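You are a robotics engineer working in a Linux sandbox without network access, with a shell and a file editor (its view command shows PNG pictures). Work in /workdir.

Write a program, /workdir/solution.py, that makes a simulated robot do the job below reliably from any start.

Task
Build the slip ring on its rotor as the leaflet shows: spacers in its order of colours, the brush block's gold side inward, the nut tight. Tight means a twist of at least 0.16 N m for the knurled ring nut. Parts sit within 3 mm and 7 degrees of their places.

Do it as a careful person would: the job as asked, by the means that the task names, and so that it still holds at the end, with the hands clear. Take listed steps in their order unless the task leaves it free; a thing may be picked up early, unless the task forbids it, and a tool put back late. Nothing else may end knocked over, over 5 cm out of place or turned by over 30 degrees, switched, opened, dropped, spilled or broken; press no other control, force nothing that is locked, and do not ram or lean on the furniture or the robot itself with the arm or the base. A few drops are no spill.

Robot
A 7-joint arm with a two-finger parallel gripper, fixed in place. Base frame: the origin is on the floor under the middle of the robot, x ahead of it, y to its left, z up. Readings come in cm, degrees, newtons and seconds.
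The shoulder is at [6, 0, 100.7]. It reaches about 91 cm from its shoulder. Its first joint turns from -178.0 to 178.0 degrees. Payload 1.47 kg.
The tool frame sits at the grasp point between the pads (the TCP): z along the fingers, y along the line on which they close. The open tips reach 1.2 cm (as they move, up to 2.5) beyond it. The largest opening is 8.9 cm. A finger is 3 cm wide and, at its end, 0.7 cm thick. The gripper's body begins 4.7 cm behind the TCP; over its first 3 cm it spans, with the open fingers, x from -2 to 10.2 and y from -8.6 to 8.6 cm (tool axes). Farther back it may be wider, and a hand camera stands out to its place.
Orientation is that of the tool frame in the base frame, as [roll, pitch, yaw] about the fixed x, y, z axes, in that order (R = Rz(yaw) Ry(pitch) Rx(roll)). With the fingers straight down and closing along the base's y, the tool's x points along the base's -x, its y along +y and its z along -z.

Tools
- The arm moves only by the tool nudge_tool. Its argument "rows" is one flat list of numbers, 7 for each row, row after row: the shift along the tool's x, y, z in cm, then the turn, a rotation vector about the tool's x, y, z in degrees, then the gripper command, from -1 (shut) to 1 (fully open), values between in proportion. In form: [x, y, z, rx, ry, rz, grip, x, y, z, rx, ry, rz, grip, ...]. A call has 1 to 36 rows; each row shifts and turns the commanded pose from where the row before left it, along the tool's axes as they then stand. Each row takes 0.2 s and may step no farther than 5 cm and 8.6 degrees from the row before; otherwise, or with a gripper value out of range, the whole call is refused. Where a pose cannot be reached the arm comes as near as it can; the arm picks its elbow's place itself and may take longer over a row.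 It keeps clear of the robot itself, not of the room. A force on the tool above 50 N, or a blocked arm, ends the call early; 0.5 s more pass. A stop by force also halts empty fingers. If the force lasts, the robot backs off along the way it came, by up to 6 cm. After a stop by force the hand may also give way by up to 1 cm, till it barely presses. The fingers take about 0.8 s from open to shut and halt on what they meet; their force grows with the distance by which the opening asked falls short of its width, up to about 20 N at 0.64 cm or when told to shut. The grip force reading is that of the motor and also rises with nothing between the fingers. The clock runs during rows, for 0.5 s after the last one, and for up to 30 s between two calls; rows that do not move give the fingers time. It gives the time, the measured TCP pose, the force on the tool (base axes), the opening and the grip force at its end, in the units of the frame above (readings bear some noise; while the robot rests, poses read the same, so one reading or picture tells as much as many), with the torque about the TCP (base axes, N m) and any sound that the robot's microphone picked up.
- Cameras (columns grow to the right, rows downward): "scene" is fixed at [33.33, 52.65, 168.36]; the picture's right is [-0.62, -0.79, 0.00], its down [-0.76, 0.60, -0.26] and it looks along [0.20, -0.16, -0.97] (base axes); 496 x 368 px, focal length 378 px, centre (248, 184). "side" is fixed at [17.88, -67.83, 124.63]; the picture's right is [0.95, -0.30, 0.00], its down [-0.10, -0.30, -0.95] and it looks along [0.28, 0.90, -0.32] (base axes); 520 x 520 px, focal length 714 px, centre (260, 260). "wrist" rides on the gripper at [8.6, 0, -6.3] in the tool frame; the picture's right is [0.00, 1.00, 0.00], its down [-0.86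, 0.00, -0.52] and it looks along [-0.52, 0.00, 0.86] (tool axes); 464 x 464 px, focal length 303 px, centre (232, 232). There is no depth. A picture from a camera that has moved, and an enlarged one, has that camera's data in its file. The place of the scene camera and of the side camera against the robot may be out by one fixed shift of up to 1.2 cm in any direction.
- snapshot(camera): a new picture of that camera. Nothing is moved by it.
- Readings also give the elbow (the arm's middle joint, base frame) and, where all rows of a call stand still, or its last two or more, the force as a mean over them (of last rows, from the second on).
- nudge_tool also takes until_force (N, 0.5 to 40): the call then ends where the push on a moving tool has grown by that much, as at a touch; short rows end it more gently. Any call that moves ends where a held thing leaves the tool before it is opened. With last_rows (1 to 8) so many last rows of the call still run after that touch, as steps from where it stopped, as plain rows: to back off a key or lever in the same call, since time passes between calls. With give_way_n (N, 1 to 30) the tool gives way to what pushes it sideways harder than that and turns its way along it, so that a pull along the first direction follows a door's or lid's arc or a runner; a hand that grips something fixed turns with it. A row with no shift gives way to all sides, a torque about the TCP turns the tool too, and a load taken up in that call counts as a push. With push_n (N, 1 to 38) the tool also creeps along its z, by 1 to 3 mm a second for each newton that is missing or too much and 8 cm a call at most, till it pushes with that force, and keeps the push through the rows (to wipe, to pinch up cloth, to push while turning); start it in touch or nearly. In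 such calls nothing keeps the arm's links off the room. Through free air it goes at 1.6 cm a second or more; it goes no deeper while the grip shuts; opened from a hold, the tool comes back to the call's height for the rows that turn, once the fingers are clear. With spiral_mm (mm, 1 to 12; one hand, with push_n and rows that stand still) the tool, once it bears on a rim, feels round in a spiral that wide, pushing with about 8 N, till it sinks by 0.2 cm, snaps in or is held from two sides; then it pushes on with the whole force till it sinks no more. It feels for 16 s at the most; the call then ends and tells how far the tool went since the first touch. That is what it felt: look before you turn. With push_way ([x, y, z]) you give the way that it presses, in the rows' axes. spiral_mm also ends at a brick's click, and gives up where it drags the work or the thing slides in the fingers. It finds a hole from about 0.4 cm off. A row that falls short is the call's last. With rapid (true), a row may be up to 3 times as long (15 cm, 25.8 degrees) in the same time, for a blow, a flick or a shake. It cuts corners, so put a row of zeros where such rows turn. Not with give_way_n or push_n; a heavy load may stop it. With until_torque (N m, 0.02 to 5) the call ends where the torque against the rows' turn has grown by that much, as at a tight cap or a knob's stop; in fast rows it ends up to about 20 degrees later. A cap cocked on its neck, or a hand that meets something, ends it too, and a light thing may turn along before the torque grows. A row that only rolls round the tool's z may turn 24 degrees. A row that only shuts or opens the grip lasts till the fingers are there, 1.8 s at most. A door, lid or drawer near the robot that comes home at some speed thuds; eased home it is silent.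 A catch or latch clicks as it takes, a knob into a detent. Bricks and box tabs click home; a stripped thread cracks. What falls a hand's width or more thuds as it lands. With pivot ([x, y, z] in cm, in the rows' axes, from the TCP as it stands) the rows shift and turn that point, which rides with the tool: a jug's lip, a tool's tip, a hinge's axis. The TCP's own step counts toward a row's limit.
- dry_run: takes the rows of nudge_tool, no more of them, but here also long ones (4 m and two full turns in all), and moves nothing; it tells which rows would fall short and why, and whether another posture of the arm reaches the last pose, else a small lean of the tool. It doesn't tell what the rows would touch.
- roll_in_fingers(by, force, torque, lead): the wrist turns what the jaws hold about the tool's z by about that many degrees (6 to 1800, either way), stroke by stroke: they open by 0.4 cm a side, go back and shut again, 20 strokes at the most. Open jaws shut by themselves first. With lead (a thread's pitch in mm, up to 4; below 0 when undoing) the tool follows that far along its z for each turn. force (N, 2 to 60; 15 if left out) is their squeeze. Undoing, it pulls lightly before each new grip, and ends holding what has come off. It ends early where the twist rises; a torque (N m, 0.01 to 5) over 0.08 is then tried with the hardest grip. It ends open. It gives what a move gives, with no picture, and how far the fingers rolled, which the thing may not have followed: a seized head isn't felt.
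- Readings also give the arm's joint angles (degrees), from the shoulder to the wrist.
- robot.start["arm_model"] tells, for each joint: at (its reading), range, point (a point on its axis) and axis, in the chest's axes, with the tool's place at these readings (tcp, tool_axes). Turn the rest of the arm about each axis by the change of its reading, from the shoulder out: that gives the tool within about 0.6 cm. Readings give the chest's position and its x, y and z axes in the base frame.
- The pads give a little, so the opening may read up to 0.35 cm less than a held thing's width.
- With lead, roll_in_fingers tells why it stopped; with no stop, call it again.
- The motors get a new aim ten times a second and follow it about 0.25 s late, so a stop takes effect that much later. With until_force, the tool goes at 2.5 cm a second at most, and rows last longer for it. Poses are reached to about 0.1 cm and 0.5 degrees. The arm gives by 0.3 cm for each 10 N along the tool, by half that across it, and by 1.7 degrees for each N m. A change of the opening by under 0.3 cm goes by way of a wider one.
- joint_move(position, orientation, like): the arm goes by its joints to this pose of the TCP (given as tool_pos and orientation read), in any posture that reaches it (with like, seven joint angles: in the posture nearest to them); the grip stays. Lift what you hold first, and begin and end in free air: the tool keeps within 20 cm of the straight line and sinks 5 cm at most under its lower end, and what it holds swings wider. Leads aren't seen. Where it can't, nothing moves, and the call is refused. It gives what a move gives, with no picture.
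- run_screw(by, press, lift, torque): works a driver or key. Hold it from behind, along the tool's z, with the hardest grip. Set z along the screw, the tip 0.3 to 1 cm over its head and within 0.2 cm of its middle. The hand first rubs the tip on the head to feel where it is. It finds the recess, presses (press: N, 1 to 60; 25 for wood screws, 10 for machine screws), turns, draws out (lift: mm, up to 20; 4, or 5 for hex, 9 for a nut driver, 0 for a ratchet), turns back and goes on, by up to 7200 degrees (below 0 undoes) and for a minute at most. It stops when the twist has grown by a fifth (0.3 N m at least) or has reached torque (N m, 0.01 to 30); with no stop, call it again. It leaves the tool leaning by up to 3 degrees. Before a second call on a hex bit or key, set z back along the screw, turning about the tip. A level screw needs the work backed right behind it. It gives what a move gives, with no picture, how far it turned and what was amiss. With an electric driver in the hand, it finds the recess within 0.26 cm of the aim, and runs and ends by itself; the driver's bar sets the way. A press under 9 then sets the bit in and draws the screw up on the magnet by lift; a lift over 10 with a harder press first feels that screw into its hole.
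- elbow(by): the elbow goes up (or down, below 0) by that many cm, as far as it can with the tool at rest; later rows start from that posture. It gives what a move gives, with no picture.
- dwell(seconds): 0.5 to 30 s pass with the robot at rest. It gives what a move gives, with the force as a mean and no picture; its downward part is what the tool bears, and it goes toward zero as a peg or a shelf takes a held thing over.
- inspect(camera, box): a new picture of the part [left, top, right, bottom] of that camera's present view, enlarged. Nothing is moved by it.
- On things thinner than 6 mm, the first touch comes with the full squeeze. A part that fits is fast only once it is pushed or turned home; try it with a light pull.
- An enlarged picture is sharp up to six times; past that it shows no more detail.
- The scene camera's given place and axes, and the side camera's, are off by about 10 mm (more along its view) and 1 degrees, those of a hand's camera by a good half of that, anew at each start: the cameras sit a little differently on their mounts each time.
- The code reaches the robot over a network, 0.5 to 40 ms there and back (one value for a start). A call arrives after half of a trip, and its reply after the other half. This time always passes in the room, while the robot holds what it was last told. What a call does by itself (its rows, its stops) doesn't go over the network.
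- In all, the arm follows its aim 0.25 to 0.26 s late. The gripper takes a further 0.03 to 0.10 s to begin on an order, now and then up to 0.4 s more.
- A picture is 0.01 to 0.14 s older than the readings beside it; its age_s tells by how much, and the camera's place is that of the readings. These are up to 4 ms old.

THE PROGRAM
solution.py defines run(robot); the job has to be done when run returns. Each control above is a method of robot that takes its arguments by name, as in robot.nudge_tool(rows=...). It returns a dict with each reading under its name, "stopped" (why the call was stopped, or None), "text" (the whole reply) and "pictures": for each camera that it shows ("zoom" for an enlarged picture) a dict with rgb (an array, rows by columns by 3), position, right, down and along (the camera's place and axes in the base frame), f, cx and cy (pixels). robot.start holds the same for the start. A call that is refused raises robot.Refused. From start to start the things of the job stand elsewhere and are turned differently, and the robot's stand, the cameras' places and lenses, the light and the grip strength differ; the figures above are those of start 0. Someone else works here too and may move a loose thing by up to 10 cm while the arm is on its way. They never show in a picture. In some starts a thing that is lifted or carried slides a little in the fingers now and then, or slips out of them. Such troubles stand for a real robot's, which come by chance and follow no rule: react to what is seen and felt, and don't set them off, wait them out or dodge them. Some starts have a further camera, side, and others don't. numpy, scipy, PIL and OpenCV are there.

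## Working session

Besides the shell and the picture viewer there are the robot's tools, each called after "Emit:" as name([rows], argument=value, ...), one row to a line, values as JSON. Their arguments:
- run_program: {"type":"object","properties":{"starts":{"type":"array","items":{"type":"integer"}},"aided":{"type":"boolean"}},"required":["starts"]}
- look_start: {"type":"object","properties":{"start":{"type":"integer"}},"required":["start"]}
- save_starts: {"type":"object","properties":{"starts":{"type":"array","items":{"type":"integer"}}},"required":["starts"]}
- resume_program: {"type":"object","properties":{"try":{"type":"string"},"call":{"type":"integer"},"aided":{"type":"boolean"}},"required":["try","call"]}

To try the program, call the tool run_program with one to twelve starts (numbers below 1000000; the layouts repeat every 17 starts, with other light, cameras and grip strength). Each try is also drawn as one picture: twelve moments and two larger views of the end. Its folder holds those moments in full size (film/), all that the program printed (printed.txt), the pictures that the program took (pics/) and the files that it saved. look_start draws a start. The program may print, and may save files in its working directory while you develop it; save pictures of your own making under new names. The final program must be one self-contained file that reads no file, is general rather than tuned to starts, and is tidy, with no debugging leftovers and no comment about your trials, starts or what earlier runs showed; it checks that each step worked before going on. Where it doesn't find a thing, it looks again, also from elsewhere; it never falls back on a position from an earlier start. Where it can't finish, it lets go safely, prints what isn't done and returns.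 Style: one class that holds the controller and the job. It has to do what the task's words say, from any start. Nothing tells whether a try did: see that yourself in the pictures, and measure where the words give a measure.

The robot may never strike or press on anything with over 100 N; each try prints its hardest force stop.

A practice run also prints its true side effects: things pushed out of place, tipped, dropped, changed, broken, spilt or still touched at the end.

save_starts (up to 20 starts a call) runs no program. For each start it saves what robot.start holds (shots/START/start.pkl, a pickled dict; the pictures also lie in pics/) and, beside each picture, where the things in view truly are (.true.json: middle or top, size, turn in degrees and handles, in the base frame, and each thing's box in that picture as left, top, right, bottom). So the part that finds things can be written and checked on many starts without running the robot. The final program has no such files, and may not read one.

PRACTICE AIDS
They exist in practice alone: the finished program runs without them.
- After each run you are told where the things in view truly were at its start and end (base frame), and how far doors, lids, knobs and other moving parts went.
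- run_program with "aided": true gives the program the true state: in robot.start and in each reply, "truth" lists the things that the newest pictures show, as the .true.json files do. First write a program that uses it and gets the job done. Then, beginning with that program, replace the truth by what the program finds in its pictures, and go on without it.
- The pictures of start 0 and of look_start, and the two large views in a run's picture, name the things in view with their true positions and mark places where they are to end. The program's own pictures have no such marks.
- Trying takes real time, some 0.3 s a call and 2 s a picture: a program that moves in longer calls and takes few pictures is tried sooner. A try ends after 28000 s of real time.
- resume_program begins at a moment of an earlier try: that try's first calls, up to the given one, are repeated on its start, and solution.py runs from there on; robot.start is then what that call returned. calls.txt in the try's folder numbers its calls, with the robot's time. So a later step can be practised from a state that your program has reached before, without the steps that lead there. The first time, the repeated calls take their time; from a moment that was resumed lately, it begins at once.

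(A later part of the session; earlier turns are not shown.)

View /workdir/runs/002_start0/film.png

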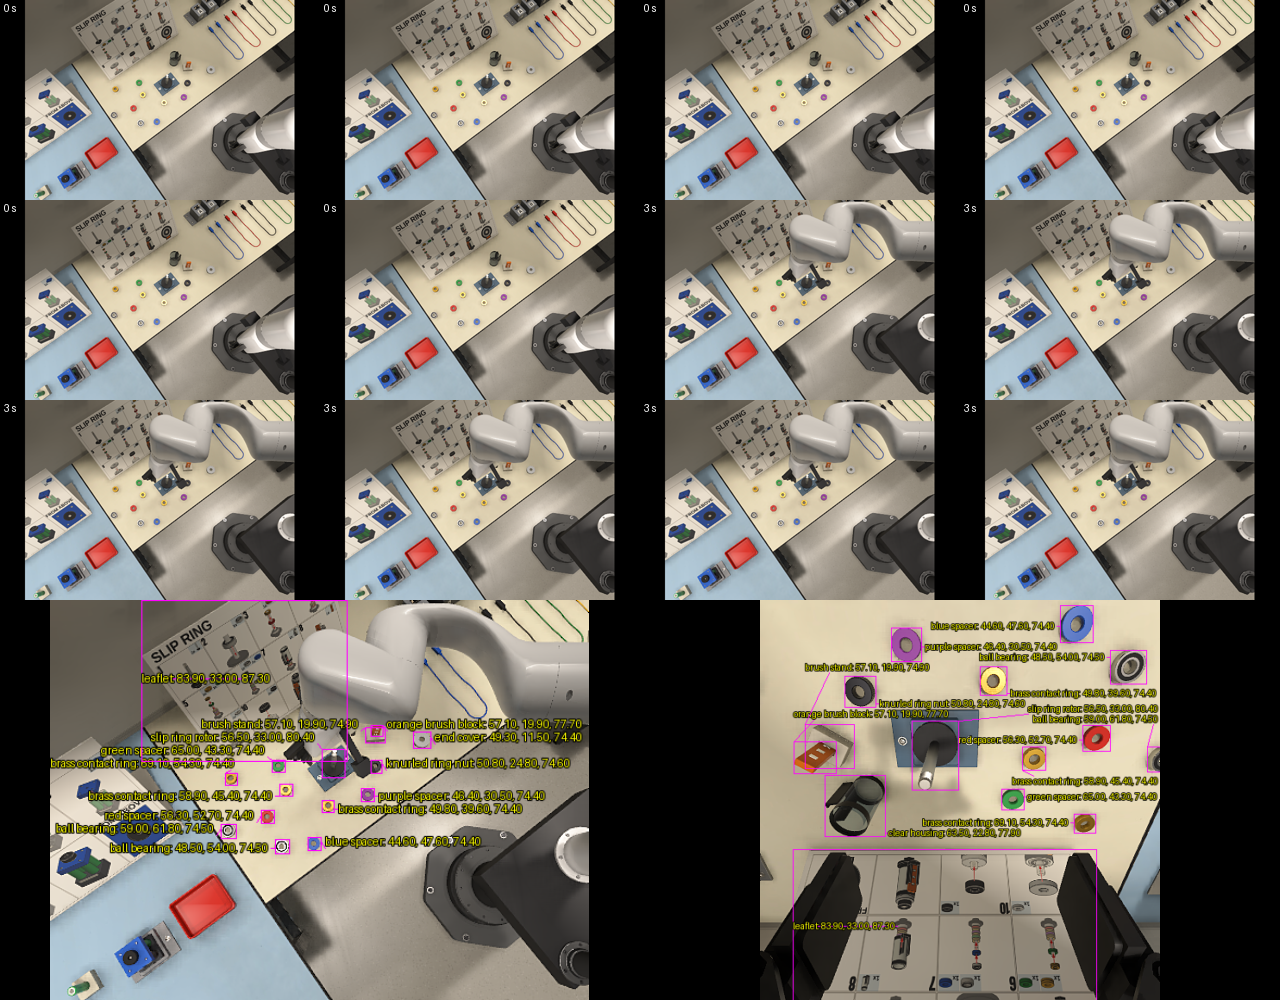

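```bash
cd /workdir; cat > solution.py <<'EOF'
import numpy as np
from scipy.spatial.transform import Rotation as Rot
CAM=np.array([8.6,0,-6.3]); AL=np.array([-0.5176,0,0.8556])
def R_of(yaw,tilt=0):
    # yaw: direction the camera looks; tilt: lean of the fingers toward it
    return Rot.from_euler('z',yaw,degrees=True)*Rot.from_euler('y',-tilt,degrees=True)*Rot.from_euler('xyz',[180,0,180],degrees=True)
def look(robot,p,yaw,tilt,d):
    R=R_of(yaw,tilt)
    pos=np.array(p)-R.apply(AL)*d-R.apply(CAM)
    try:
        r=robot.joint_move(position=pos.tolist(),orientation=R.as_euler('xyz',degrees=True).tolist())
        print(r['tool_pos'],r['joint angles'])
    except robot.Refused as e: print(e)
    robot.dwell(seconds=0.5)
    return robot.snapshot(camera='wrist')
def run(robot):
    look(robot,[86,33,90],0,35,40)
    for b in [[60,110,232,282],[232,110,404,282],[60,230,232,402],[232,230,404,402]]:
        robot.inspect(camera='wrist',box=b)
    look(robot,[63.5,22.8,78],0,10,28)
    robot.inspect(camera='wrist',box=[160,160,304,304])
    look(robot,[57.1,19.9,78],0,10,28)
    robot.inspect(camera='wrist',box=[160,160,304,304])
    look(robot,[56.5,33,80],0,20,30)
    robot.inspect(camera='wrist',box=[150,150,314,314])
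    robot.inspect(camera='wrist',box=[192,140,272,220])
EOF
```

```text
(no output)
```

Emit:
run_program(starts=[0])

```text
start 0: the program ran to its end; ended at 9 s after 20 calls; force stops 0; side effects: none; picture: runs/003_start0/film.png
truly, at the start (base frame, cm): ball bearing middle [48.5, 54.0, 74.5], turned -68.0 degrees; red spacer middle [56.3, 52.7, 74.4], turned -137.0 degrees; brass contact ring middle [58.9, 45.4, 74.4], turned 113.0 degrees; purple spacer middle [46.4, 30.5, 74.4], turned -125.0 degrees; brass contact ring middle [69.1, 54.3, 74.4], turned 53.0 degrees; green spacer middle [65.0, 43.3, 74.4], turned 36.0 degrees; brass contact ring middle [49.8, 39.6, 74.4], turned 134.0 degrees; blue spacer middle [44.6, 47.6, 74.4], turned 29.0 degrees; ball bearing middle [59.0, 61.8, 74.5], turned 29.0 degrees; clear housing middle [63.5, 22.8, 77.9], turned 6.0 degrees; orange brush block middle [57.1, 19.9, 77.7], turned -124.0 degrees; end cover middle [49.3, 11.5, 74.4], turned -76.0 degrees; knurled ring nut middle [50.8, 24.8, 74.6], turned 75.0 degrees
truly, at the end (base frame, cm): ball bearing middle [48.5, 54.0, 74.5], turned -68.0 degrees; red spacer middle [56.3, 52.7, 74.4], turned -137.0 degrees; brass contact ring middle [58.9, 45.4, 74.4], turned 113.0 degrees; purple spacer middle [46.4, 30.5, 74.4], turned -125.0 degrees; brass contact ring middle [69.1, 54.3, 74.4], turned 53.0 degrees; green spacer middle [65.0, 43.3, 74.4], turned 36.0 degrees; brass contact ring middle [49.8, 39.6, 74.4], turned 134.0 degrees; blue spacer middle [44.6, 47.6, 74.4], turned 29.0 degrees; ball bearing middle [59.0, 61.8, 74.5], turned 29.0 degrees; clear housing middle [63.5, 22.8, 77.9], turned 6.0 degrees; orange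 brush block middle [57.1, 19.9, 77.7], turned -124.0 degrees; end cover middle [49.3, 11.5, 74.4], turned -76.0 degrees; knurled ring nut middle [50.8, 24.8, 74.6], turned 75.0 degrees; slip ring rotor middle [56.5, 33.0, 80.4], turned -90.0 degrees; brush stand middle [57.1, 19.9, 74.9], turned -124.0 degrees; leaflet middle [83.9, 33.0, 87.3], turned -90.0 degrees
[60.1, 32.96, 105.95] [26.4, 10.5, 11.1, 100.5, -32.4, 44.7, -125.0]
[54.58, 22.83, 94.38] [4.1, 8.3, 23.6, 114.2, -10.5, 49.6, -146.7]
[48.18, 19.88, 94.38] [20.5, -5.3, 6.3, 129.5, -5.5, 46.8, -149.8]
[43.35, 33.03, 95.84] [28.1, -2.9, 18.0, 126.3, -19.6, 44.2, -121.0]
```

```bash
cd /workdir; ls runs/003_start0/pics | grep png; cat > mont.py <<'EOF'
import sys, cv2, numpy as np
# usage: mont.py out cols rot files...
out,cols,rot=sys.argv[1],int(sys.argv[2]),int(sys.argv[3])
L=[cv2.imread(f) for f in sys.argv[4:]]
h=max(i.shape[0] for i in L); w=max(i.shape[1] for i in L)
M=[]
for f,i in zip(sys.argv[4:],L):
    if rot: i=i[::-1,::-1]
    c=np.zeros((h,w,3),np.uint8); c[:i.shape[0],:i.shape[1]]=i
    cv2.putText(c,f.split('/')[-1][:-4],(3,14),0,0.45,(0,255,255),1)
    M.append(c)
while len(M)%cols: M.append(M[0]*0)
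cv2.imwrite(out,np.vstack([np.hstack(M[i:i+cols]) for i in range(0,len(M),cols)]))
EOF
cd runs/003_start0/pics; python3 ../../../mont.py /workdir/v/a.png 3 1 003_wrist.png 007_zoom.png 006_zoom.png 003_wrist.png 005_zoom.png 004_zoom.png;  python3 ../../../mont.py /workdir/v/b.png 3 1 011_zoom.png 015_zoom.png 019_zoom.png 010_wrist.png 018_wrist.png 020_zoom.png
```

```text
000_scene.png
000_side.png
000_wrist.png
003_wrist.png
004_zoom.png
005_zoom.png
006_zoom.png
007_zoom.png
010_wrist.png
011_zoom.png
015_wrist.png
016_zoom.png
019_wrist.png
020_zoom.png
021_zoom.png[ WARN:0@0.052] global loadsave.cpp:275 findDecoder imread_('015_zoom.png'): can't open/read file: check file path/integrity
[ WARN:0@0.052] global loadsave.cpp:275 findDecoder imread_('019_zoom.png'): can't open/read file: check file path/integrity
[ WARN:0@0.067] global loadsave.cpp:275 findDecoder imread_('018_wrist.png'): can't open/read file: check file path/integrity
Traceback (most recent call last):
  File "/workdir/runs/003_start0/pics/../../../mont.py", line 5, in <module>
    h=max(i.shape[0] for i in L); w=max(i.shape[1] for i in L)
  File "/workdir/runs/003_start0/pics/../../../mont.py", line 5, in <genexpr>
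    h=max(i.shape[0] for i in L); w=max(i.shape[1] for i in L)
          ^^^^^^^
AttributeError: 'NoneType' object has no attribute 'shape'
```

View /workdir/v/a.png

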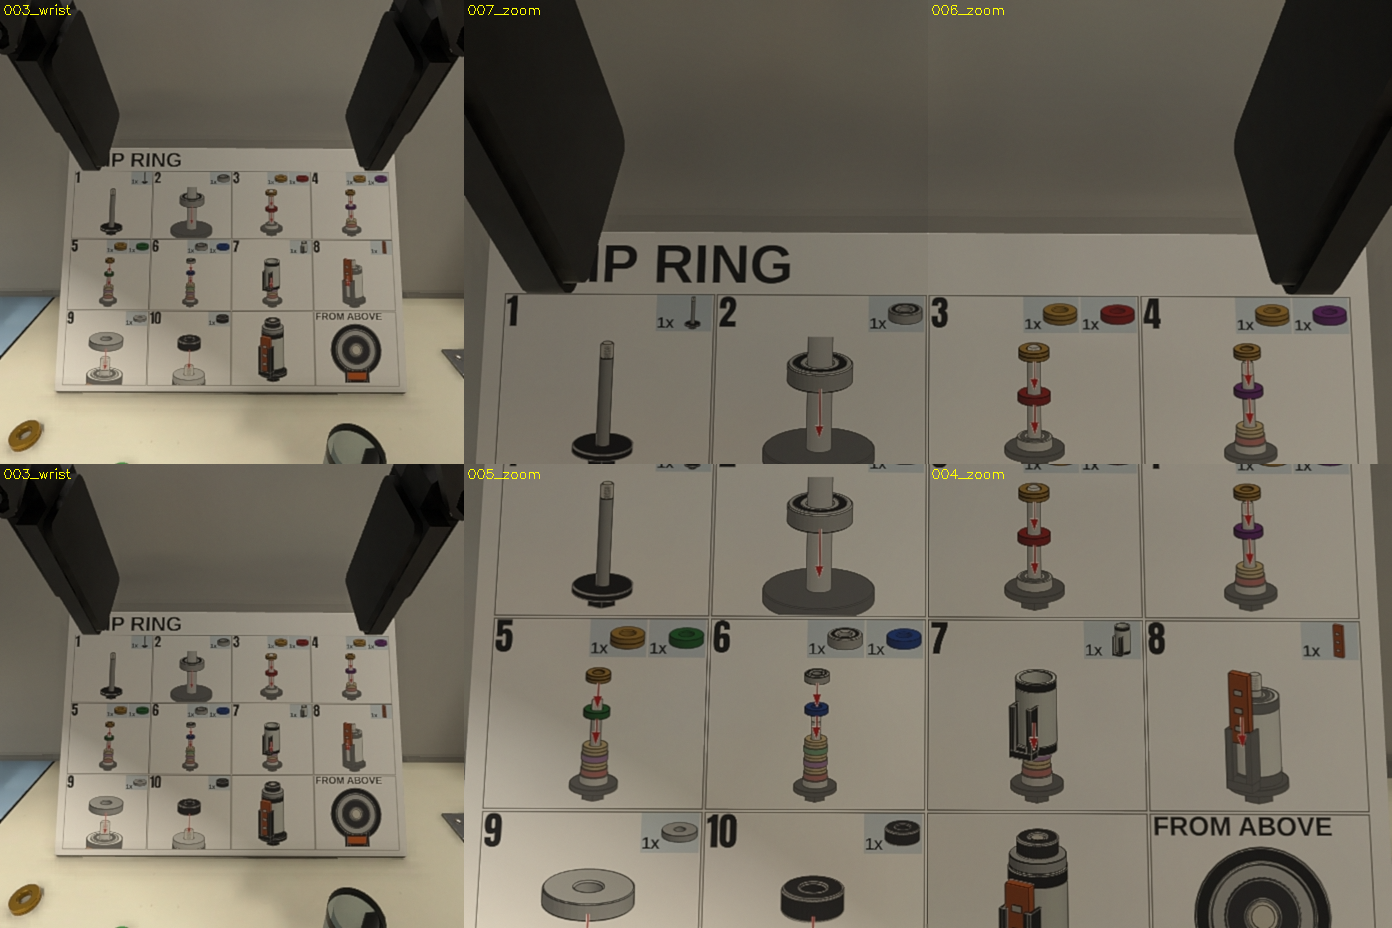

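View /workdir/v/b.png

```text
The path /workdir/v/b.png does not exist. Please provide a valid path.
```

```bash
cd /workdir/runs/003_start0/pics; python3 ../../../mont.py /workdir/v/b.png 3 1 011_zoom.png 016_zoom.png 020_zoom.png 010_wrist.png 019_wrist.png 021_zoom.png; cat ../calls.txt | tr '\n' ';'
```

```text
1 1.6 s joint_move;2 2.6 s dwell;3 2.6 s snapshot;4 2.6 s inspect;5 2.7 s inspect;6 2.7 s inspect;7 2.7 s inspect;8 3.9 s joint_move;9 4.9 s dwell;10 4.9 s snapshot;11 4.9 s inspect;12 6.0 s joint_move;13 7.0 s dwell;14 7.0 s snapshot;15 7.0 s inspect;16 8.3 s joint_move;17 9.3 s dwell;18 9.3 s snapshot;19 9.3 s inspect;20 9.4 s inspect;
```

View /workdir/v/b.png

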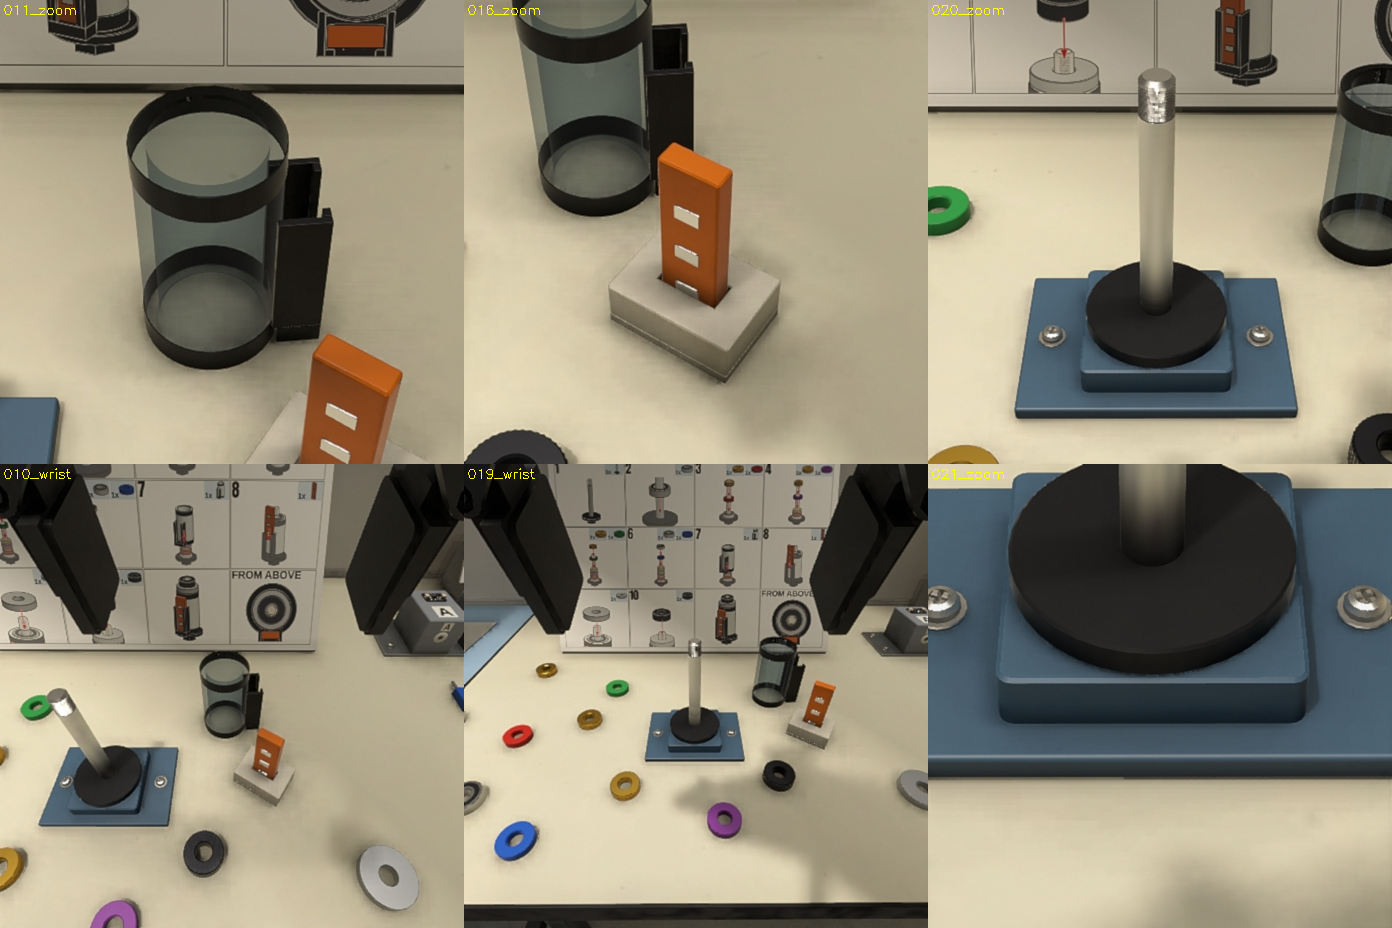

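```bash
cd /workdir; cat > solution.py <<'EOF'
import numpy as np
from scipy.spatial.transform import Rotation as Rot
CAM=np.array([8.6,0,-6.3]); AL=np.array([-0.5176,0,0.8556])
def R_of(yaw,tilt=0):
    return Rot.from_euler('z',yaw,degrees=True)*Rot.from_euler('y',-tilt,degrees=True)*Rot.from_euler('xyz',[180,0,180],degrees=True)
def look(robot,p,yaw,tilt,d):
    R=R_of(yaw,tilt)
    pos=np.array(p)-R.apply(AL)*d-R.apply(CAM)
    try:
        r=robot.joint_move(position=pos.tolist(),orientation=R.as_euler('xyz',degrees=True).tolist())
        print(r['tool_pos'],r['joint angles'])
    except robot.Refused as e: print(e)
    robot.dwell(seconds=0.5)
def z(robot,h=60): robot.inspect(camera='wrist',box=[232-h,232-h,232+h,232+h])
def run(robot):
    look(robot,[78,23,80],0,25,30); z(robot,100)
    look(robot,[63.5,22.8,82],0,-31.2,20); z(robot,55)
    look(robot,[57.1,19.9,78],130,10,24); z(robot,65)
    look(robot,[63.5,22.8,78],100,15,24); z(robot,75)
    look(robot,[50.8,24.8,75],90,0,22); z(robot,39)
    look(robot,[48.5,54,75],0,0,20); z(robot,39)
    look(robot,[49.8,39.6,75],0,0,20); z(robot,39)
    look(robot,[49.3,11.5,75],0,0,20); z(robot,39)
    r=robot.joint_move(position=[45,10,90],orientation=[180,0,180])
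    for i,row in enumerate([[0,0,0],[0,0,0],[.02,0,0],[.02,0,0],[.02,0,0],[.02,0,0],[.05,0,0],[.05,0,0],[0,.05,0],[0,.05,0],[0,-.05,0],[0,-.05,0],[0,0,1],[0,0,0],[0,0,-1],[0,0,0],[3,0,0],[0,0,0],[-3,0,0],[0,0,0]]):
        r=robot.nudge_tool(rows=row+[0,0,0,1])
        print(row,r['t'],r['tool_pos'],r['orientation'],r['wrist_force'],r['ft_torque'])
    r=robot.nudge_tool(rows=[0,0,0,0,0,0,-1]); print(r['text'])
    r=robot.snapshot(camera='wrist')
    r=robot.inspect(camera='side',box=[260,200,400,340])
    for g in [-0.5,0,0.5]:
        r=robot.nudge_tool(rows=[0,0,0,0,0,0,g]); print(g,r['t'],r['finger_gap'],r['grasp_force'],r['tool_pos'])
EOF
```

```text
(no output)
```

Emit:
run_program(starts=[0])

```text
start 0: the program ran to its end; ended at 47 s after 51 calls; force stops 0; side effects: none; picture: runs/004_start0/film.png
truly, at the start (base frame, cm): ball bearing middle [48.5, 54.0, 74.5], turned -68.0 degrees; red spacer middle [56.3, 52.7, 74.4], turned -137.0 degrees; brass contact ring middle [58.9, 45.4, 74.4], turned 113.0 degrees; purple spacer middle [46.4, 30.5, 74.4], turned -125.0 degrees; brass contact ring middle [69.1, 54.3, 74.4], turned 53.0 degrees; green spacer middle [65.0, 43.3, 74.4], turned 36.0 degrees; brass contact ring middle [49.8, 39.6, 74.4], turned 134.0 degrees; blue spacer middle [44.6, 47.6, 74.4], turned 29.0 degrees; ball bearing middle [59.0, 61.8, 74.5], turned 29.0 degrees; clear housing middle [63.5, 22.8, 77.9], turned 6.0 degrees; orange brush block middle [57.1, 19.9, 77.7], turned -124.0 degrees; end cover middle [49.3, 11.5, 74.4], turned -76.0 degrees; knurled ring nut middle [50.8, 24.8, 74.6], turned 75.0 degrees
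truly, at the end (base frame, cm): ball bearing middle [48.5, 54.0, 74.5], turned -68.0 degrees; red spacer middle [56.3, 52.7, 74.4], turned -137.0 degrees; brass contact ring middle [58.9, 45.4, 74.4], turned 113.0 degrees; purple spacer middle [46.4, 30.5, 74.4], turned -125.0 degrees; brass contact ring middle [69.1, 54.3, 74.4], turned 53.0 degrees; green spacer middle [65.0, 43.3, 74.4], turned 36.0 degrees; brass contact ring middle [49.8, 39.6, 74.4], turned 134.0 degrees; blue spacer middle [44.6, 47.6, 74.4], turned 29.0 degrees; ball bearing middle [59.0, 61.8, 74.5], turned 29.0 degrees; clear housing middle [63.5, 22.8, 77.9], turned 6.0 degrees; orange brush block middle [57.1, 19.9, 77.7], turned -124.0 degrees; end cover middle [49.3, 11.5, 74.4], turned -76.0 degrees; knurled ring nut middle [50.8, 24.8, 74.6], turned 75.0 degrees; brush stand middle [57.1, 19.9, 74.9], turned -124.0 degrees; blue lead middle [54.0, -4.9, 74.2]; slip ring rotor middle [56.5, 33.0, 80.4], turned -90.0 degrees
 [45.02, 10.0, 89.98] [-179.7, 0.1, -179.8] [0.2, 0.5, 0.7] [0.0, 0.0, 0.02]
[0, 0, 0] 29.4 [45.02, 10.0, 89.98] [-179.7, 0.1, -179.8] [0.2, 0.3, -0.6] [-0.02, -0.02, 0.02]
[0.02, 0, 0] 30.1 [45.04, 10.01, 90.07] [-179.7, 0.1, -179.8] [-0.9, 0.1, -0.3] [0.0, -0.03, 0.05]
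[0.02, 0, 0] 30.8 [44.94, 10.08, 90.08] [-179.7, 0.1, -179.8] [0.3, 1.3, -0.6] [0.01, 0.01, -0.02]
[0.02, 0, 0] 31.5 [44.94, 10.07, 90.08] [-179.7, 0.1, -179.8] [0.1, -0.7, 0.8] [0.0, 0.01, -0.01]
[0.02, 0, 0] 32.2 [44.94, 10.07, 90.08] [-179.7, 0.1, -179.8] [-0.4, 0.3, 0.2] [0.02, -0.01, 0.01]
[0.05, 0, 0] 33.0 [44.79, 10.04, 90.09] [-179.8, 0.1, -179.8] [0.7, -0.7, -0.4] [-0.01, -0.01, 0.03]
[0.05, 0, 0] 33.7 [44.8, 10.04, 90.09] [-179.7, 0.1, -179.8] [-0.7, 0.3, -0.4] [0.03, -0.01, -0.01]
[0, 0.05, 0] 34.4 [44.82, 10.04, 89.96] [-179.7, 0.1, -179.8] [-0.2, 0.2, -1.0] [0.02, -0.01, -0.03]
[0, 0.05, 0] 35.1 [44.85, 10.07, 89.98] [-179.8, 0.1, -179.8] [0.1, -0.8, -0.3] [0.02, -0.02, 0.01]
[0, -0.05, 0] 35.8 [44.82, 10.05, 89.97] [-179.7, 0.1, -179.8] [-0.6, -0.3, 0.2] [-0.01, 0.01, 0.0]
[0, -0.05, 0] 36.5 [44.82, 10.05, 89.97] [-179.7, 0.1, -179.8] [0.5, 0.5, -0.1] [0.02, 0.02, 0.06]
[0, 0, 1] 37.2 [44.8, 9.99, 89.01] [-179.7, 0.0, -179.8] [0.0, 0.2, 0.0] [-0.01, 0.01, 0.0]
[0, 0, 0] 38.0 [44.8, 10.01, 89.02] [-179.7, 0.1, -179.8] [0.6, 0.3, 0.9] [0.0, 0.0, 0.02]
[0, 0, -1] 38.7 [44.77, 10.05, 90.0] [-179.8, 0.1, -179.8] [-0.6, 0.6, -0.2] [-0.04, -0.03, 0.0]
[0, 0, 0] 39.4 [44.78, 10.04, 89.99] [-179.7, 0.1, -179.8] [-0.1, -0.1, -0.9] [0.01, -0.03, 0.02]
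[3, 0, 0] 40.1 [41.72, 10.01, 89.86] [-179.7, 0.2, -179.8] [1.1, -0.1, -0.1] [0.0, -0.02, -0.03]
[0, 0, 0] 40.8 [41.72, 10.0, 89.87] [-179.7, 0.1, -179.8] [-0.8, -0.1, -0.1] [0.01, -0.04, 0.03]
[-3, 0, 0] 41.5 [44.64, 10.03, 89.86] [-179.7, -0.1, -179.8] [-0.2, 0.0, 0.2] [0.02, 0.01, -0.01]
[0, 0, 0] 42.3 [44.6, 10.02, 89.87] [-179.7, 0.1, -179.8] [-0.1, -0.6, 0.6] [-0.03, -0.02, -0.01]
t: 43.8
tool_pos: [44.6, 10.02, 89.87]
orientation: [-179.7, 0.1, -179.8]
wrist_force: [-0.3, 0.6, -0.1]
mean force: [-0.08, 0.0, -0.21]
ft_torque: [0.01, 0.0, -0.02]
finger_gap: 0.0
grasp_force: 16.2
joint angles: [44.8, -9.5, -29.5, 137.9, -6.4, 50.6, -160.6]
elbow: [7.71, -2.1, 130.64]
joints allow a turn about the tool's z of: [340.0, -50.0]
chest position: [0.01, -0.0, 100.7]
chest axes: [[1.0, 0.0, 0.0], [0.0, 1.0, 0.0], [0.0, 0.0, 1.0]]
-0.5 45.1 2.21 0.0 [44.6, 10.02, 89.87]
0 46.2 4.4 0.1 [44.6, 10.02, 89.87]
0.5 47.4 6.72 0.1 [44.6, 10.02, 89.87]
```

```bash
cd /workdir/runs/004_start0/; cat printed.txt; cd pics; python3 ../../../mont.py /workdir/v/b.png 4 1 $(ls *.png | grep -v ^000)
```

```text
[63.53, 22.93, 94.58] [15.3, 15.8, 9.2, 108.8, -22.0, 34.5, -140.2]
it found no way there; nothing moved
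[61.12, 15.15, 91.32] [39.1, 30.0, -34.5, 89.9, 26.1, 72.4, 47.8]
[64.76, 15.58, 90.82] [33.1, 33.2, -31.0, 86.4, 33.9, 69.1, 72.6]
[50.78, 22.0, 87.49] [61.9, 14.6, -37.6, 118.2, 11.3, 50.6, 108.0]
[46.77, 53.96, 85.82] [35.1, 52.2, 31.6, 63.4, -26.2, 70.7, -115.0]
[48.01, 39.69, 85.77] [36.8, 27.1, 7.6, 99.3, -4.1, 53.7, -133.9]
[47.48, 11.56, 85.8] [14.0, 1.8, 1.4, 134.4, 0.4, 43.8, -165.0]
[0, 0, 0] 28.6 [45.02, 10.0, 89.98] [-179.7, 0.1, -179.8] [0.2, 0.5, 0.7] [0.0, 0.0, 0.02]
[0, 0, 0] 29.4 [45.02, 10.0, 89.98] [-179.7, 0.1, -179.8] [0.2, 0.3, -0.6] [-0.02, -0.02, 0.02]
[0.02, 0, 0] 30.1 [45.04, 10.01, 90.07] [-179.7, 0.1, -179.8] [-0.9, 0.1, -0.3] [0.0, -0.03, 0.05]
[0.02, 0, 0] 30.8 [44.94, 10.08, 90.08] [-179.7, 0.1, -179.8] [0.3, 1.3, -0.6] [0.01, 0.01, -0.02]
[0.02, 0, 0] 31.5 [44.94, 10.07, 90.08] [-179.7, 0.1, -179.8] [0.1, -0.7, 0.8] [0.0, 0.01, -0.01]
[0.02, 0, 0] 32.2 [44.94, 10.07, 90.08] [-179.7, 0.1, -179.8] [-0.4, 0.3, 0.2] [0.02, -0.01, 0.01]
[0.05, 0, 0] 33.0 [44.79, 10.04, 90.09] [-179.8, 0.1, -179.8] [0.7, -0.7, -0.4] [-0.01, -0.01, 0.03]
[0.05, 0, 0] 33.7 [44.8, 10.04, 90.09] [-179.7, 0.1, -179.8] [-0.7, 0.3, -0.4] [0.03, -0.01, -0.01]
[0, 0.05, 0] 34.4 [44.82, 10.04, 89.96] [-179.7, 0.1, -179.8] [-0.2, 0.2, -1.0] [0.02, -0.01, -0.03]
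[0, 0.05, 0] 35.1 [44.85, 10.07, 89.98] [-179.8, 0.1, -179.8] [0.1, -0.8, -0.3] [0.02, -0.02, 0.01]
[0, -0.05, 0] 35.8 [44.82, 10.05, 89.97] [-179.7, 0.1, -179.8] [-0.6, -0.3, 0.2] [-0.01, 0.01, 0.0]
[0, -0.05, 0] 36.5 [44.82, 10.05, 89.97] [-179.7, 0.1, -179.8] [0.5, 0.5, -0.1] [0.02, 0.02, 0.06]
[0, 0, 1] 37.2 [44.8, 9.99, 89.01] [-179.7, 0.0, -179.8] [0.0, 0.2, 0.0] [-0.01, 0.01, 0.0]
[0, 0, 0] 38.0 [44.8, 10.01, 89.02] [-179.7, 0.1, -179.8] [0.6, 0.3, 0.9] [0.0, 0.0, 0.02]
[0, 0, -1] 38.7 [44.77, 10.05, 90.0] [-179.8, 0.1, -179.8] [-0.6, 0.6, -0.2] [-0.04, -0.03, 0.0]
[0, 0, 0] 39.4 [44.78, 10.04, 89.99] [-179.7, 0.1, -179.8] [-0.1, -0.1, -0.9] [0.01, -0.03, 0.02]
[3, 0, 0] 40.1 [41.72, 10.01, 89.86] [-179.7, 0.2, -179.8] [1.1, -0.1, -0.1] [0.0, -0.02, -0.03]
[0, 0, 0] 40.8 [41.72, 10.0, 89.87] [-179.7, 0.1, -179.8] [-0.8, -0.1, -0.1] [0.01, -0.04, 0.03]
[-3, 0, 0] 41.5 [44.64, 10.03, 89.86] [-179.7, -0.1, -179.8] [-0.2, 0.0, 0.2] [0.02, 0.01, -0.01]
[0, 0, 0] 42.3 [44.6, 10.02, 89.87] [-179.7, 0.1, -179.8] [-0.1, -0.6, 0.6] [-0.03, -0.02, -0.01]
t: 43.8
tool_pos: [44.6, 10.02, 89.87]
orientation: [-179.7, 0.1, -179.8]
wrist_force: [-0.3, 0.6, -0.1]
mean force: [-0.08, 0.0, -0.21]
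ft_torque: [0.01, 0.0, -0.02]
finger_gap: 0.0
grasp_force: 16.2
joint angles: [44.8, -9.5, -29.5, 137.9, -6.4, 50.6, -160.6]
elbow: [7.71, -2.1, 130.64]
joints allow a turn about the tool's z of: [340.0, -50.0]
chest position: [0.01, -0.0, 100.7]
chest axes: [[1.0, 0.0, 0.0], [0.0, 1.0, 0.0], [0.0, 0.0, 1.0]]
-0.5 45.1 2.21 0.0 [44.6, 10.02, 89.87]
0 46.2 4.4 0.1 [44.6, 10.02, 89.87]
0.5 47.4 6.72 0.1 [44.6, 10.02, 89.87]
```

View /workdir/v/b.png

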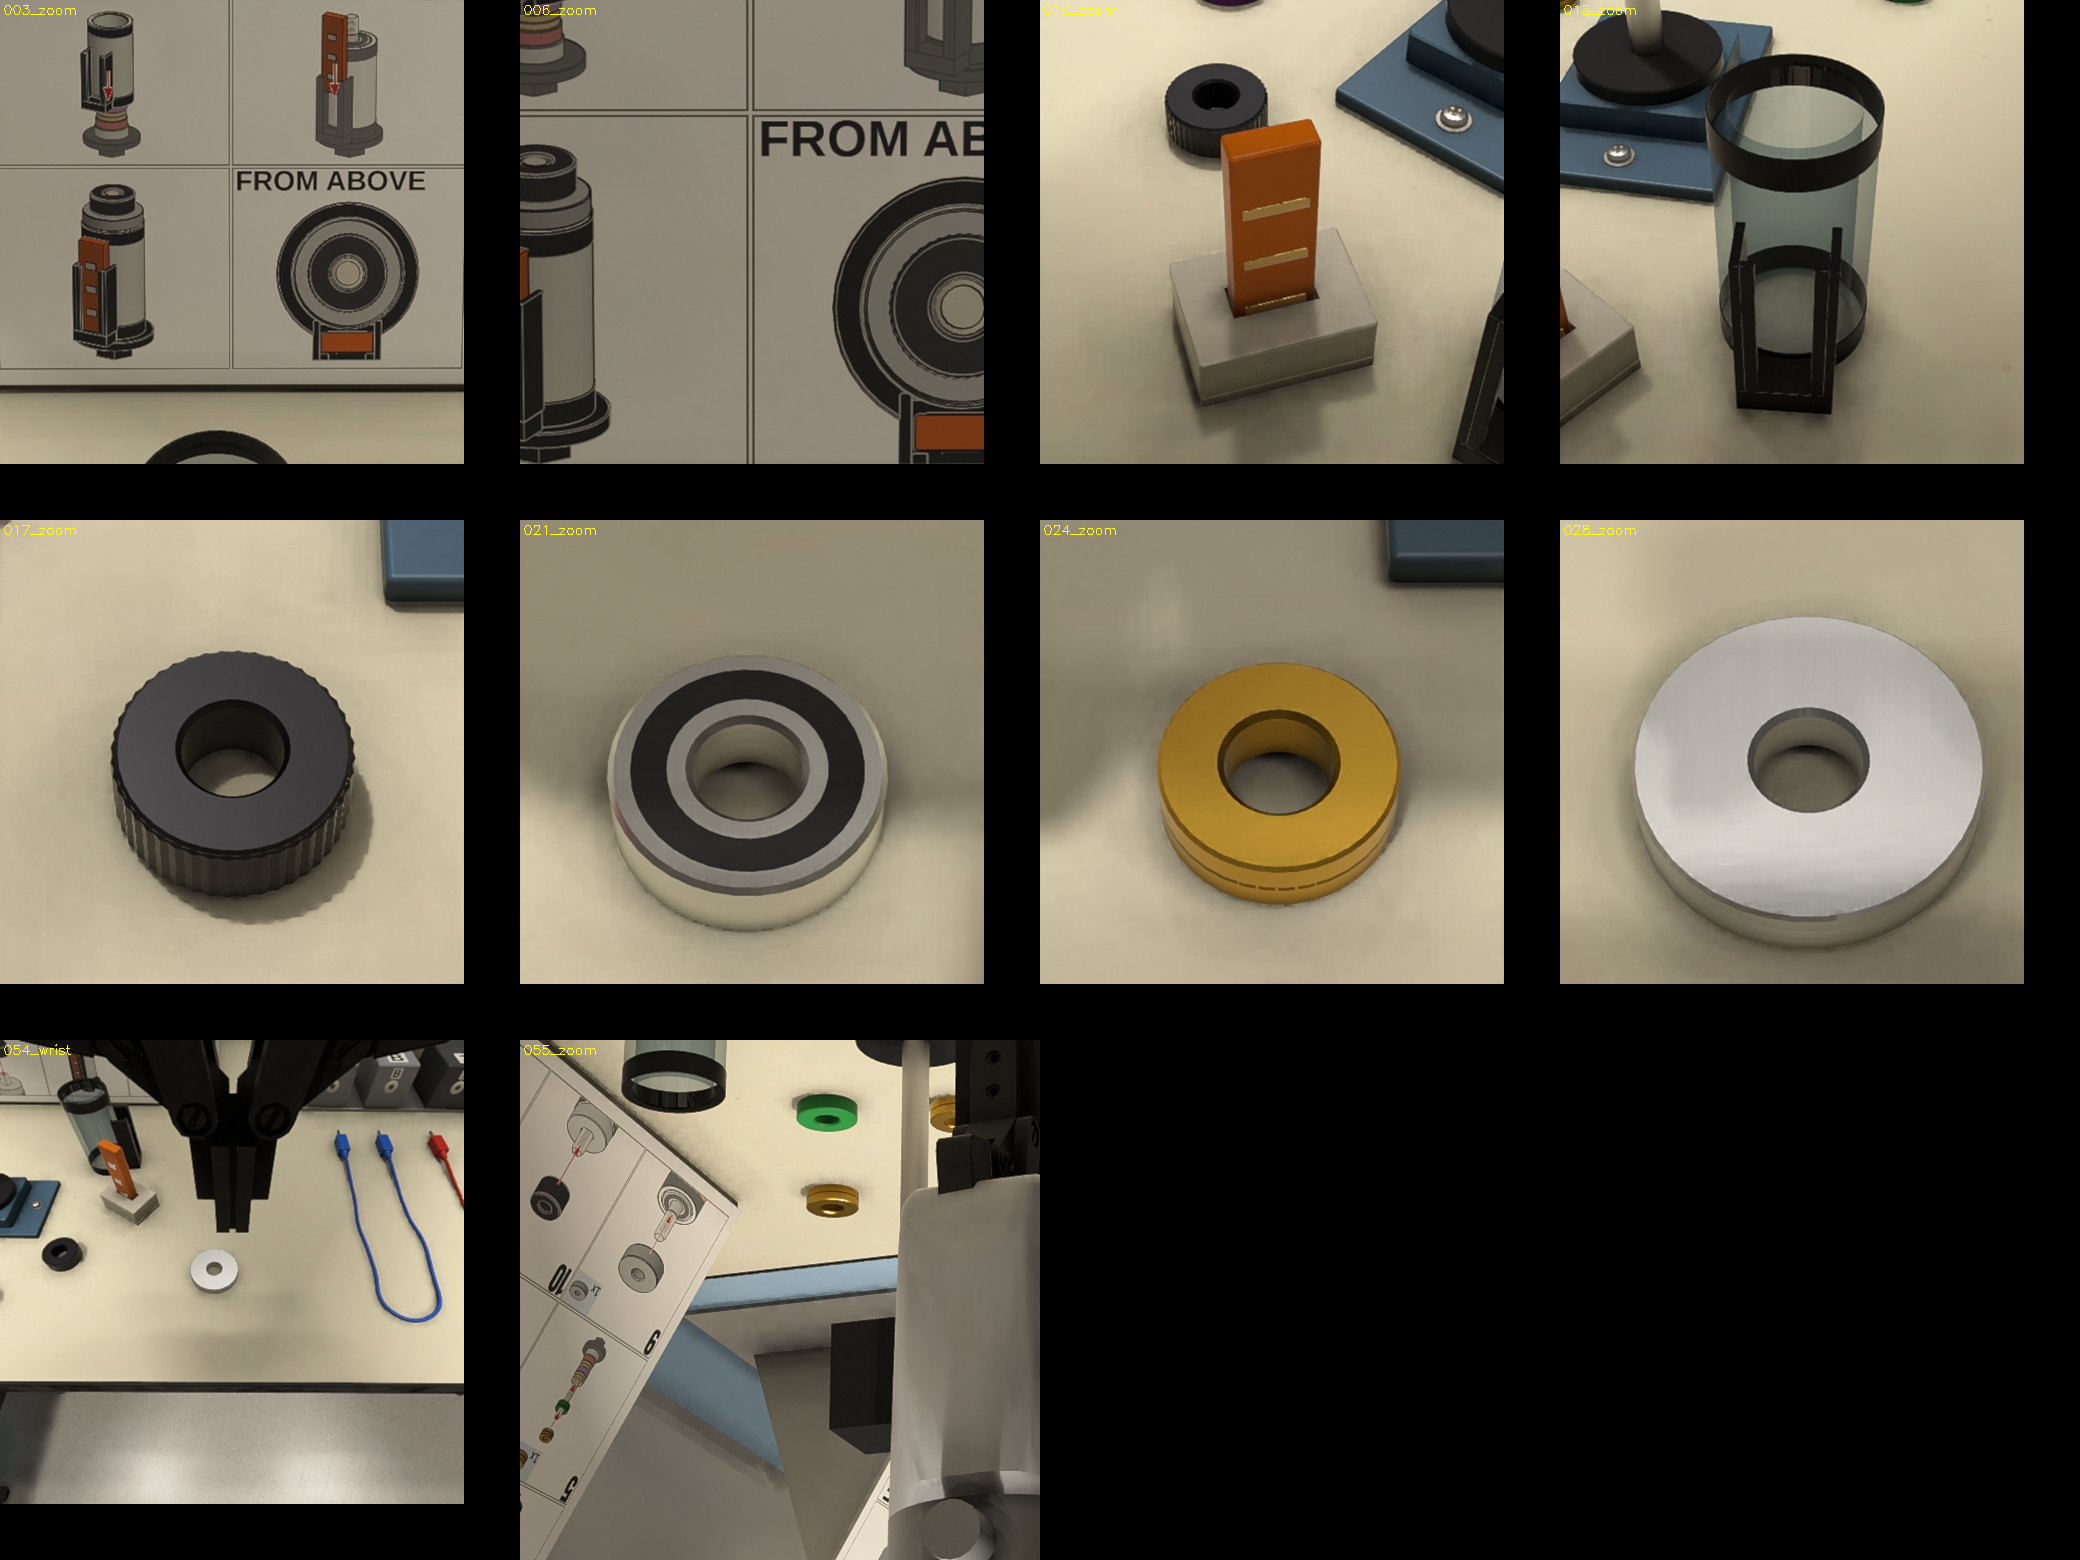

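```bash
cd /workdir; cat > solution.py <<'EOF'
import numpy as np
from scipy.spatial.transform import Rotation as Rot
CAM=np.array([8.6,0,-6.3]); AL=np.array([-0.5176,0,0.8556])
def R_of(yaw,tilt=0):
    return Rot.from_euler('z',yaw,degrees=True)*Rot.from_euler('y',-tilt,degrees=True)*Rot.from_euler('xyz',[180,0,180],degrees=True)
def reach(gap): return 1.2+np.sqrt(5.5**2-(gap/2-0.9)**2)-4.204
class J:
    def __init__(s,robot):
        s.r=robot; s.take(robot.start); s.grip=1
    def take(s,r):
        s.last=r; s.p=np.array(r['tool_pos']); s.R=Rot.from_euler('xyz',r['orientation'],degrees=True); return r
    def log(s,tag):
        r=s.last; print(tag,r['t'],r['tool_pos'],r['orientation'],r.get('mean force',r['wrist_force']),r['ft_torque'],r['finger_gap'],r['grasp_force'],r['stopped'], [l for l in r['text'].split('\n') if 'sound' in l or 'hear' in l])
    def move(s,p,R=None,step=4,**kw):
        R=s.R if R is None else R
        p=np.array(p,float); d=p-s.p; rv=(s.R.inv()*R).as_rotvec(degrees=True)
        n=int(max(1,np.ceil(np.linalg.norm(d)/step),np.ceil(np.linalg.norm(rv)/8)))
        rows=[]
        for i in range(n):
            Ri=s.R*Rot.from_rotvec(rv*i/n,degrees=True)
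            rows+=[*Ri.inv().apply(d/n),*(rv/n),s.grip]
        return s.take(s.r.nudge_tool(rows=[float(x) for x in rows],**kw))
    def fine(s,p,R):
        for i in range(4):
            s.move(p,R); e=s.p-p; print('    err',np.round(e,2),np.round((s.R*R.inv()).as_rotvec(degrees=True),1))
            if np.linalg.norm(e[:2])<0.05: break
    def open(s,gap):
        s.grip=gap/8.9*2-1; s.take(s.r.nudge_tool(rows=[0,0,0,0,0,0,s.grip]))
    def zoom(s,b): s.r.inspect(camera='wrist',box=b)
    def run(s):
        T=s.r.start['truth']
        def get(n,k=0): return [t for t in T if t['name'].startswith(n)][k]
        A=np.array([56.5,33.0]); top=86.3
        s.take(s.r.joint_move(position=[45,35,95],orientation=[180,0,180]))
        z=76.3
        for n,k,yaw in [('ball',0,-30),('red',0,-90),('brass',0,-90),('purple',0,-20),('brass',1,-90),('green',0,-90),('brass',2,-60),('blue',0,-30),('ball',1,-30)]:
            t=get(n,k); c=np.array(t['centre']); D=t['size'][0]; h=t['size'][2]
            R=R_of(yaw); s.grip=(D+1.6)/8.9*2-1
            s.move([*c[:2],92],R); zg=74.15+reach(D)
            s.move([*c[:2],zg+2],R); s.fine([*c[:2],zg+0.1],R); s.move([*c[:2],zg],R); s.log(n+' down')
            s.open(0); s.log('shut'); off=s.p[2]-74
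            s.move([*c[:2],92],R); R=R_of(-30); s.move([*A,92],R)
            s.fine([*A,top+off+0.4],R)
            if k==0 and n in('ball','red'): s.r.snapshot(camera='wrist'); s.zoom([162,260,302,400])
            s.move([*A,top+off-1.5],R,step=.3,until_force=6); s.log('in')
            s.move([*A,max(z+off-0.3,top-5)],R,step=.5,until_force=6); s.log('low'); print('   bottom of ring',s.p[2]-off,'expected',z)
            s.open(D+1.2); s.log('open'); s.move([*A,92],R); z+=h
            r=s.r.snapshot(camera='wrist'); print([ (t['name'],t['centre'],t['tilt']) for t in r['truth'] if np.hypot(*(np.array(t['centre'][:2])-A))<3])
def run(robot): J(robot).run()
EOF
```

```text
(no output)
```

Emit:
run_program(starts=[0], aided=true)

```text
start 0: the program ran to its end; ended at 185 s after 166 calls; force stops 0; side effects: none; picture: runs/005_start0/film.png
truly, at the start (base frame, cm): ball bearing middle [48.5, 54.0, 74.5], turned -68.0 degrees; red spacer middle [56.3, 52.7, 74.4], turned -137.0 degrees; brass contact ring middle [58.9, 45.4, 74.4], turned 113.0 degrees; purple spacer middle [46.4, 30.5, 74.4], turned -125.0 degrees; brass contact ring middle [69.1, 54.3, 74.4], turned 53.0 degrees; green spacer middle [65.0, 43.3, 74.4], turned 36.0 degrees; brass contact ring middle [49.8, 39.6, 74.4], turned 134.0 degrees; blue spacer middle [44.6, 47.6, 74.4], turned 29.0 degrees; ball bearing middle [59.0, 61.8, 74.5], turned 29.0 degrees; clear housing middle [63.5, 22.8, 77.9], turned 6.0 degrees; orange brush block middle [57.1, 19.9, 77.7], turned -124.0 degrees; end cover middle [49.3, 11.5, 74.4], turned -76.0 degrees; knurled ring nut middle [50.8, 24.8, 74.6], turned 75.0 degrees
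truly, at the end (base frame, cm): ball bearing middle [56.5, 33.0, 76.9], turned -67.0 degrees; red spacer middle [56.5, 33.0, 77.8], turned -78.0 degrees; brass contact ring middle [56.5, 33.0, 78.6], turned 172.0 degrees; purple spacer middle [56.5, 33.0, 79.5], turned -135.0 degrees; brass contact ring middle [69.1, 54.3, 74.4], turned 53.0 degrees; green spacer middle [65.0, 43.3, 74.4], turned 36.0 degrees; brass contact ring middle [56.5, 33.0, 80.3], turned 156.0 degrees; blue spacer middle [56.5, 33.0, 81.2], turned 26.0 degrees; ball bearing middle [59.0, 61.8, 74.5], turned 29.0 degrees; clear housing middle [63.5, 22.8, 77.9], turned 6.0 degrees; orange brush block middle [57.1, 19.9, 77.7], turned -124.0 degrees; end cover middle [49.3, 11.5, 74.4], turned -76.0 degrees; knurled ring nut middle [50.8, 24.8, 74.6], turned 75.0 degrees; slip ring rotor middle [56.5, 33.0, 80.4], turned -90.0 degrees; brush stand middle [57.1, 19.9, 74.9], turned -124.0 degrees; leaflet middle [83.9, 33.0, 87.3], turned -90.0 degrees
0), ('brass contact ring', [56.5, 33.0, 78.6], 0), ('purple spacer', [56.5, 33.0, 79.5], 0), ('brass contact ring', [56.5, 33.0, 80.3], 0), ('slip ring rotor', [56.5, 33.0, 80.4], 0)]
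    err [-0.02  0.02  0.06] [-0.  0.  0.]
blue down 154.3 [44.66, 47.54, 76.65] [-180.0, 0.0, 150.0] [0.7, 0.4, -0.2] [-0.03, -0.03, 0.0] 4.54 0.1 None []
shut 155.5 [44.66, 47.54, 76.66] [-180.0, 0.0, 150.0] [-0.31, -0.01, 0.21] [0.0, 0.01, -0.01] 3.0 20.1 None []
    err [-0.09 -0.17 -0.07] [-0.1 -0.1 -0.1]
    err [0.05 0.14 0.06] [ 0.  -0.1  0. ]
    err [-0.01  0.02 -0.05] [ 0.  -0.1 -0.1]
in 162.7 [56.61, 33.07, 87.51] [179.9, 0.1, 149.9] [-0.2, -0.6, -0.8] [0.0, -0.03, -0.02] 3.0 20.0 None []
low 164.5 [56.51, 33.17, 84.81] [180.0, -0.4, 150.4] [-0.4, 0.3, 0.5] [-0.03, 0.01, -0.02] 3.0 19.8 None []
   bottom of ring 82.15 expected 82.4
open 165.4 [56.51, 33.17, 84.81] [180.0, -0.4, 150.4] [0.43, 0.19, -0.04] [0.02, -0.03, 0.04] 4.16 0.1 None []
[('ball bearing', [56.5, 33.0, 76.9], 0), ('red spacer', [56.5, 33.0, 77.8], 0), ('brass contact ring', [56.5, 33.0, 78.6], 0), ('purple spacer', [56.5, 33.0, 79.5], 0), ('brass contact ring', [56.5, 33.0, 80.3], 0), ('blue spacer', [56.5, 33.0, 81.2], 0), ('slip ring rotor', [56.5, 33.0, 80.4], 0)]
    err [ -1.43 -13.14  14.05] [ 0.2 -0.2  0. ]
    err [ -1.49 -12.89  13.82] [ 0.3 -0.3  0. ]
    err [ -1.54 -12.78  13.52] [ 0.3 -0.3 -0.1]
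    err [ -1.63 -12.64  13.25] [ 0.2 -0.2 -0.1]
ball down 172.8 [57.34, 49.34, 89.72] [179.6, 0.1, 150.0] [-0.9, 0.2, 0.4] [-0.05, -0.02, -0.01] 4.74 0.1 None []
shut 174.0 [57.34, 49.34, 89.72] [179.6, 0.1, 150.0] [0.11, 0.04, 0.17] [0.0, 0.03, 0.0] 0.01 15.7 None []
    err [ 0.07 -0.06 -0.14] [0.1 0.  0.1]
    err [0.09 0.08 0.13] [ 0.2 -0.   0.1]
    err [-0.07  0.09 -0.13] [-0.5 -0.1  0.1]
    err [-0.03 -0.05  0.08] [ 0.2 -0.  -0.4]
in 181.7 [56.57, 33.07, 100.49] [179.9, -0.1, 150.1] [0.2, 0.1, -0.1] [-0.01, 0.01, 0.0] 0.01 15.2 None []
low 183.0 [56.49, 33.01, 98.69] [179.9, -0.1, 150.1] [0.1, -0.3, 0.4] [0.02, 0.03, -0.01] 0.01 14.8 None []
   bottom of ring 82.97 expected 83.2
open 184.2 [56.48, 33.03, 98.64] [-179.6, -0.2, 150.1] [-0.16, -0.16, -0.33] [0.03, -0.03, 0.0] 4.4 0.0 None []
[('ball bearing', [56.5, 33.0, 76.9], 0), ('red spacer', [56.5, 33.0, 77.8], 0), ('brass contact ring', [56.5, 33.0, 78.6], 0), ('purple spacer', [56.5, 33.0, 79.5], 0), ('brass contact ring', [56.5, 33.0, 80.3], 0), ('blue spacer', [56.5, 33.0, 81.2], 0), ('slip ring rotor', [56.5, 33.0, 80.4], 0)]
```

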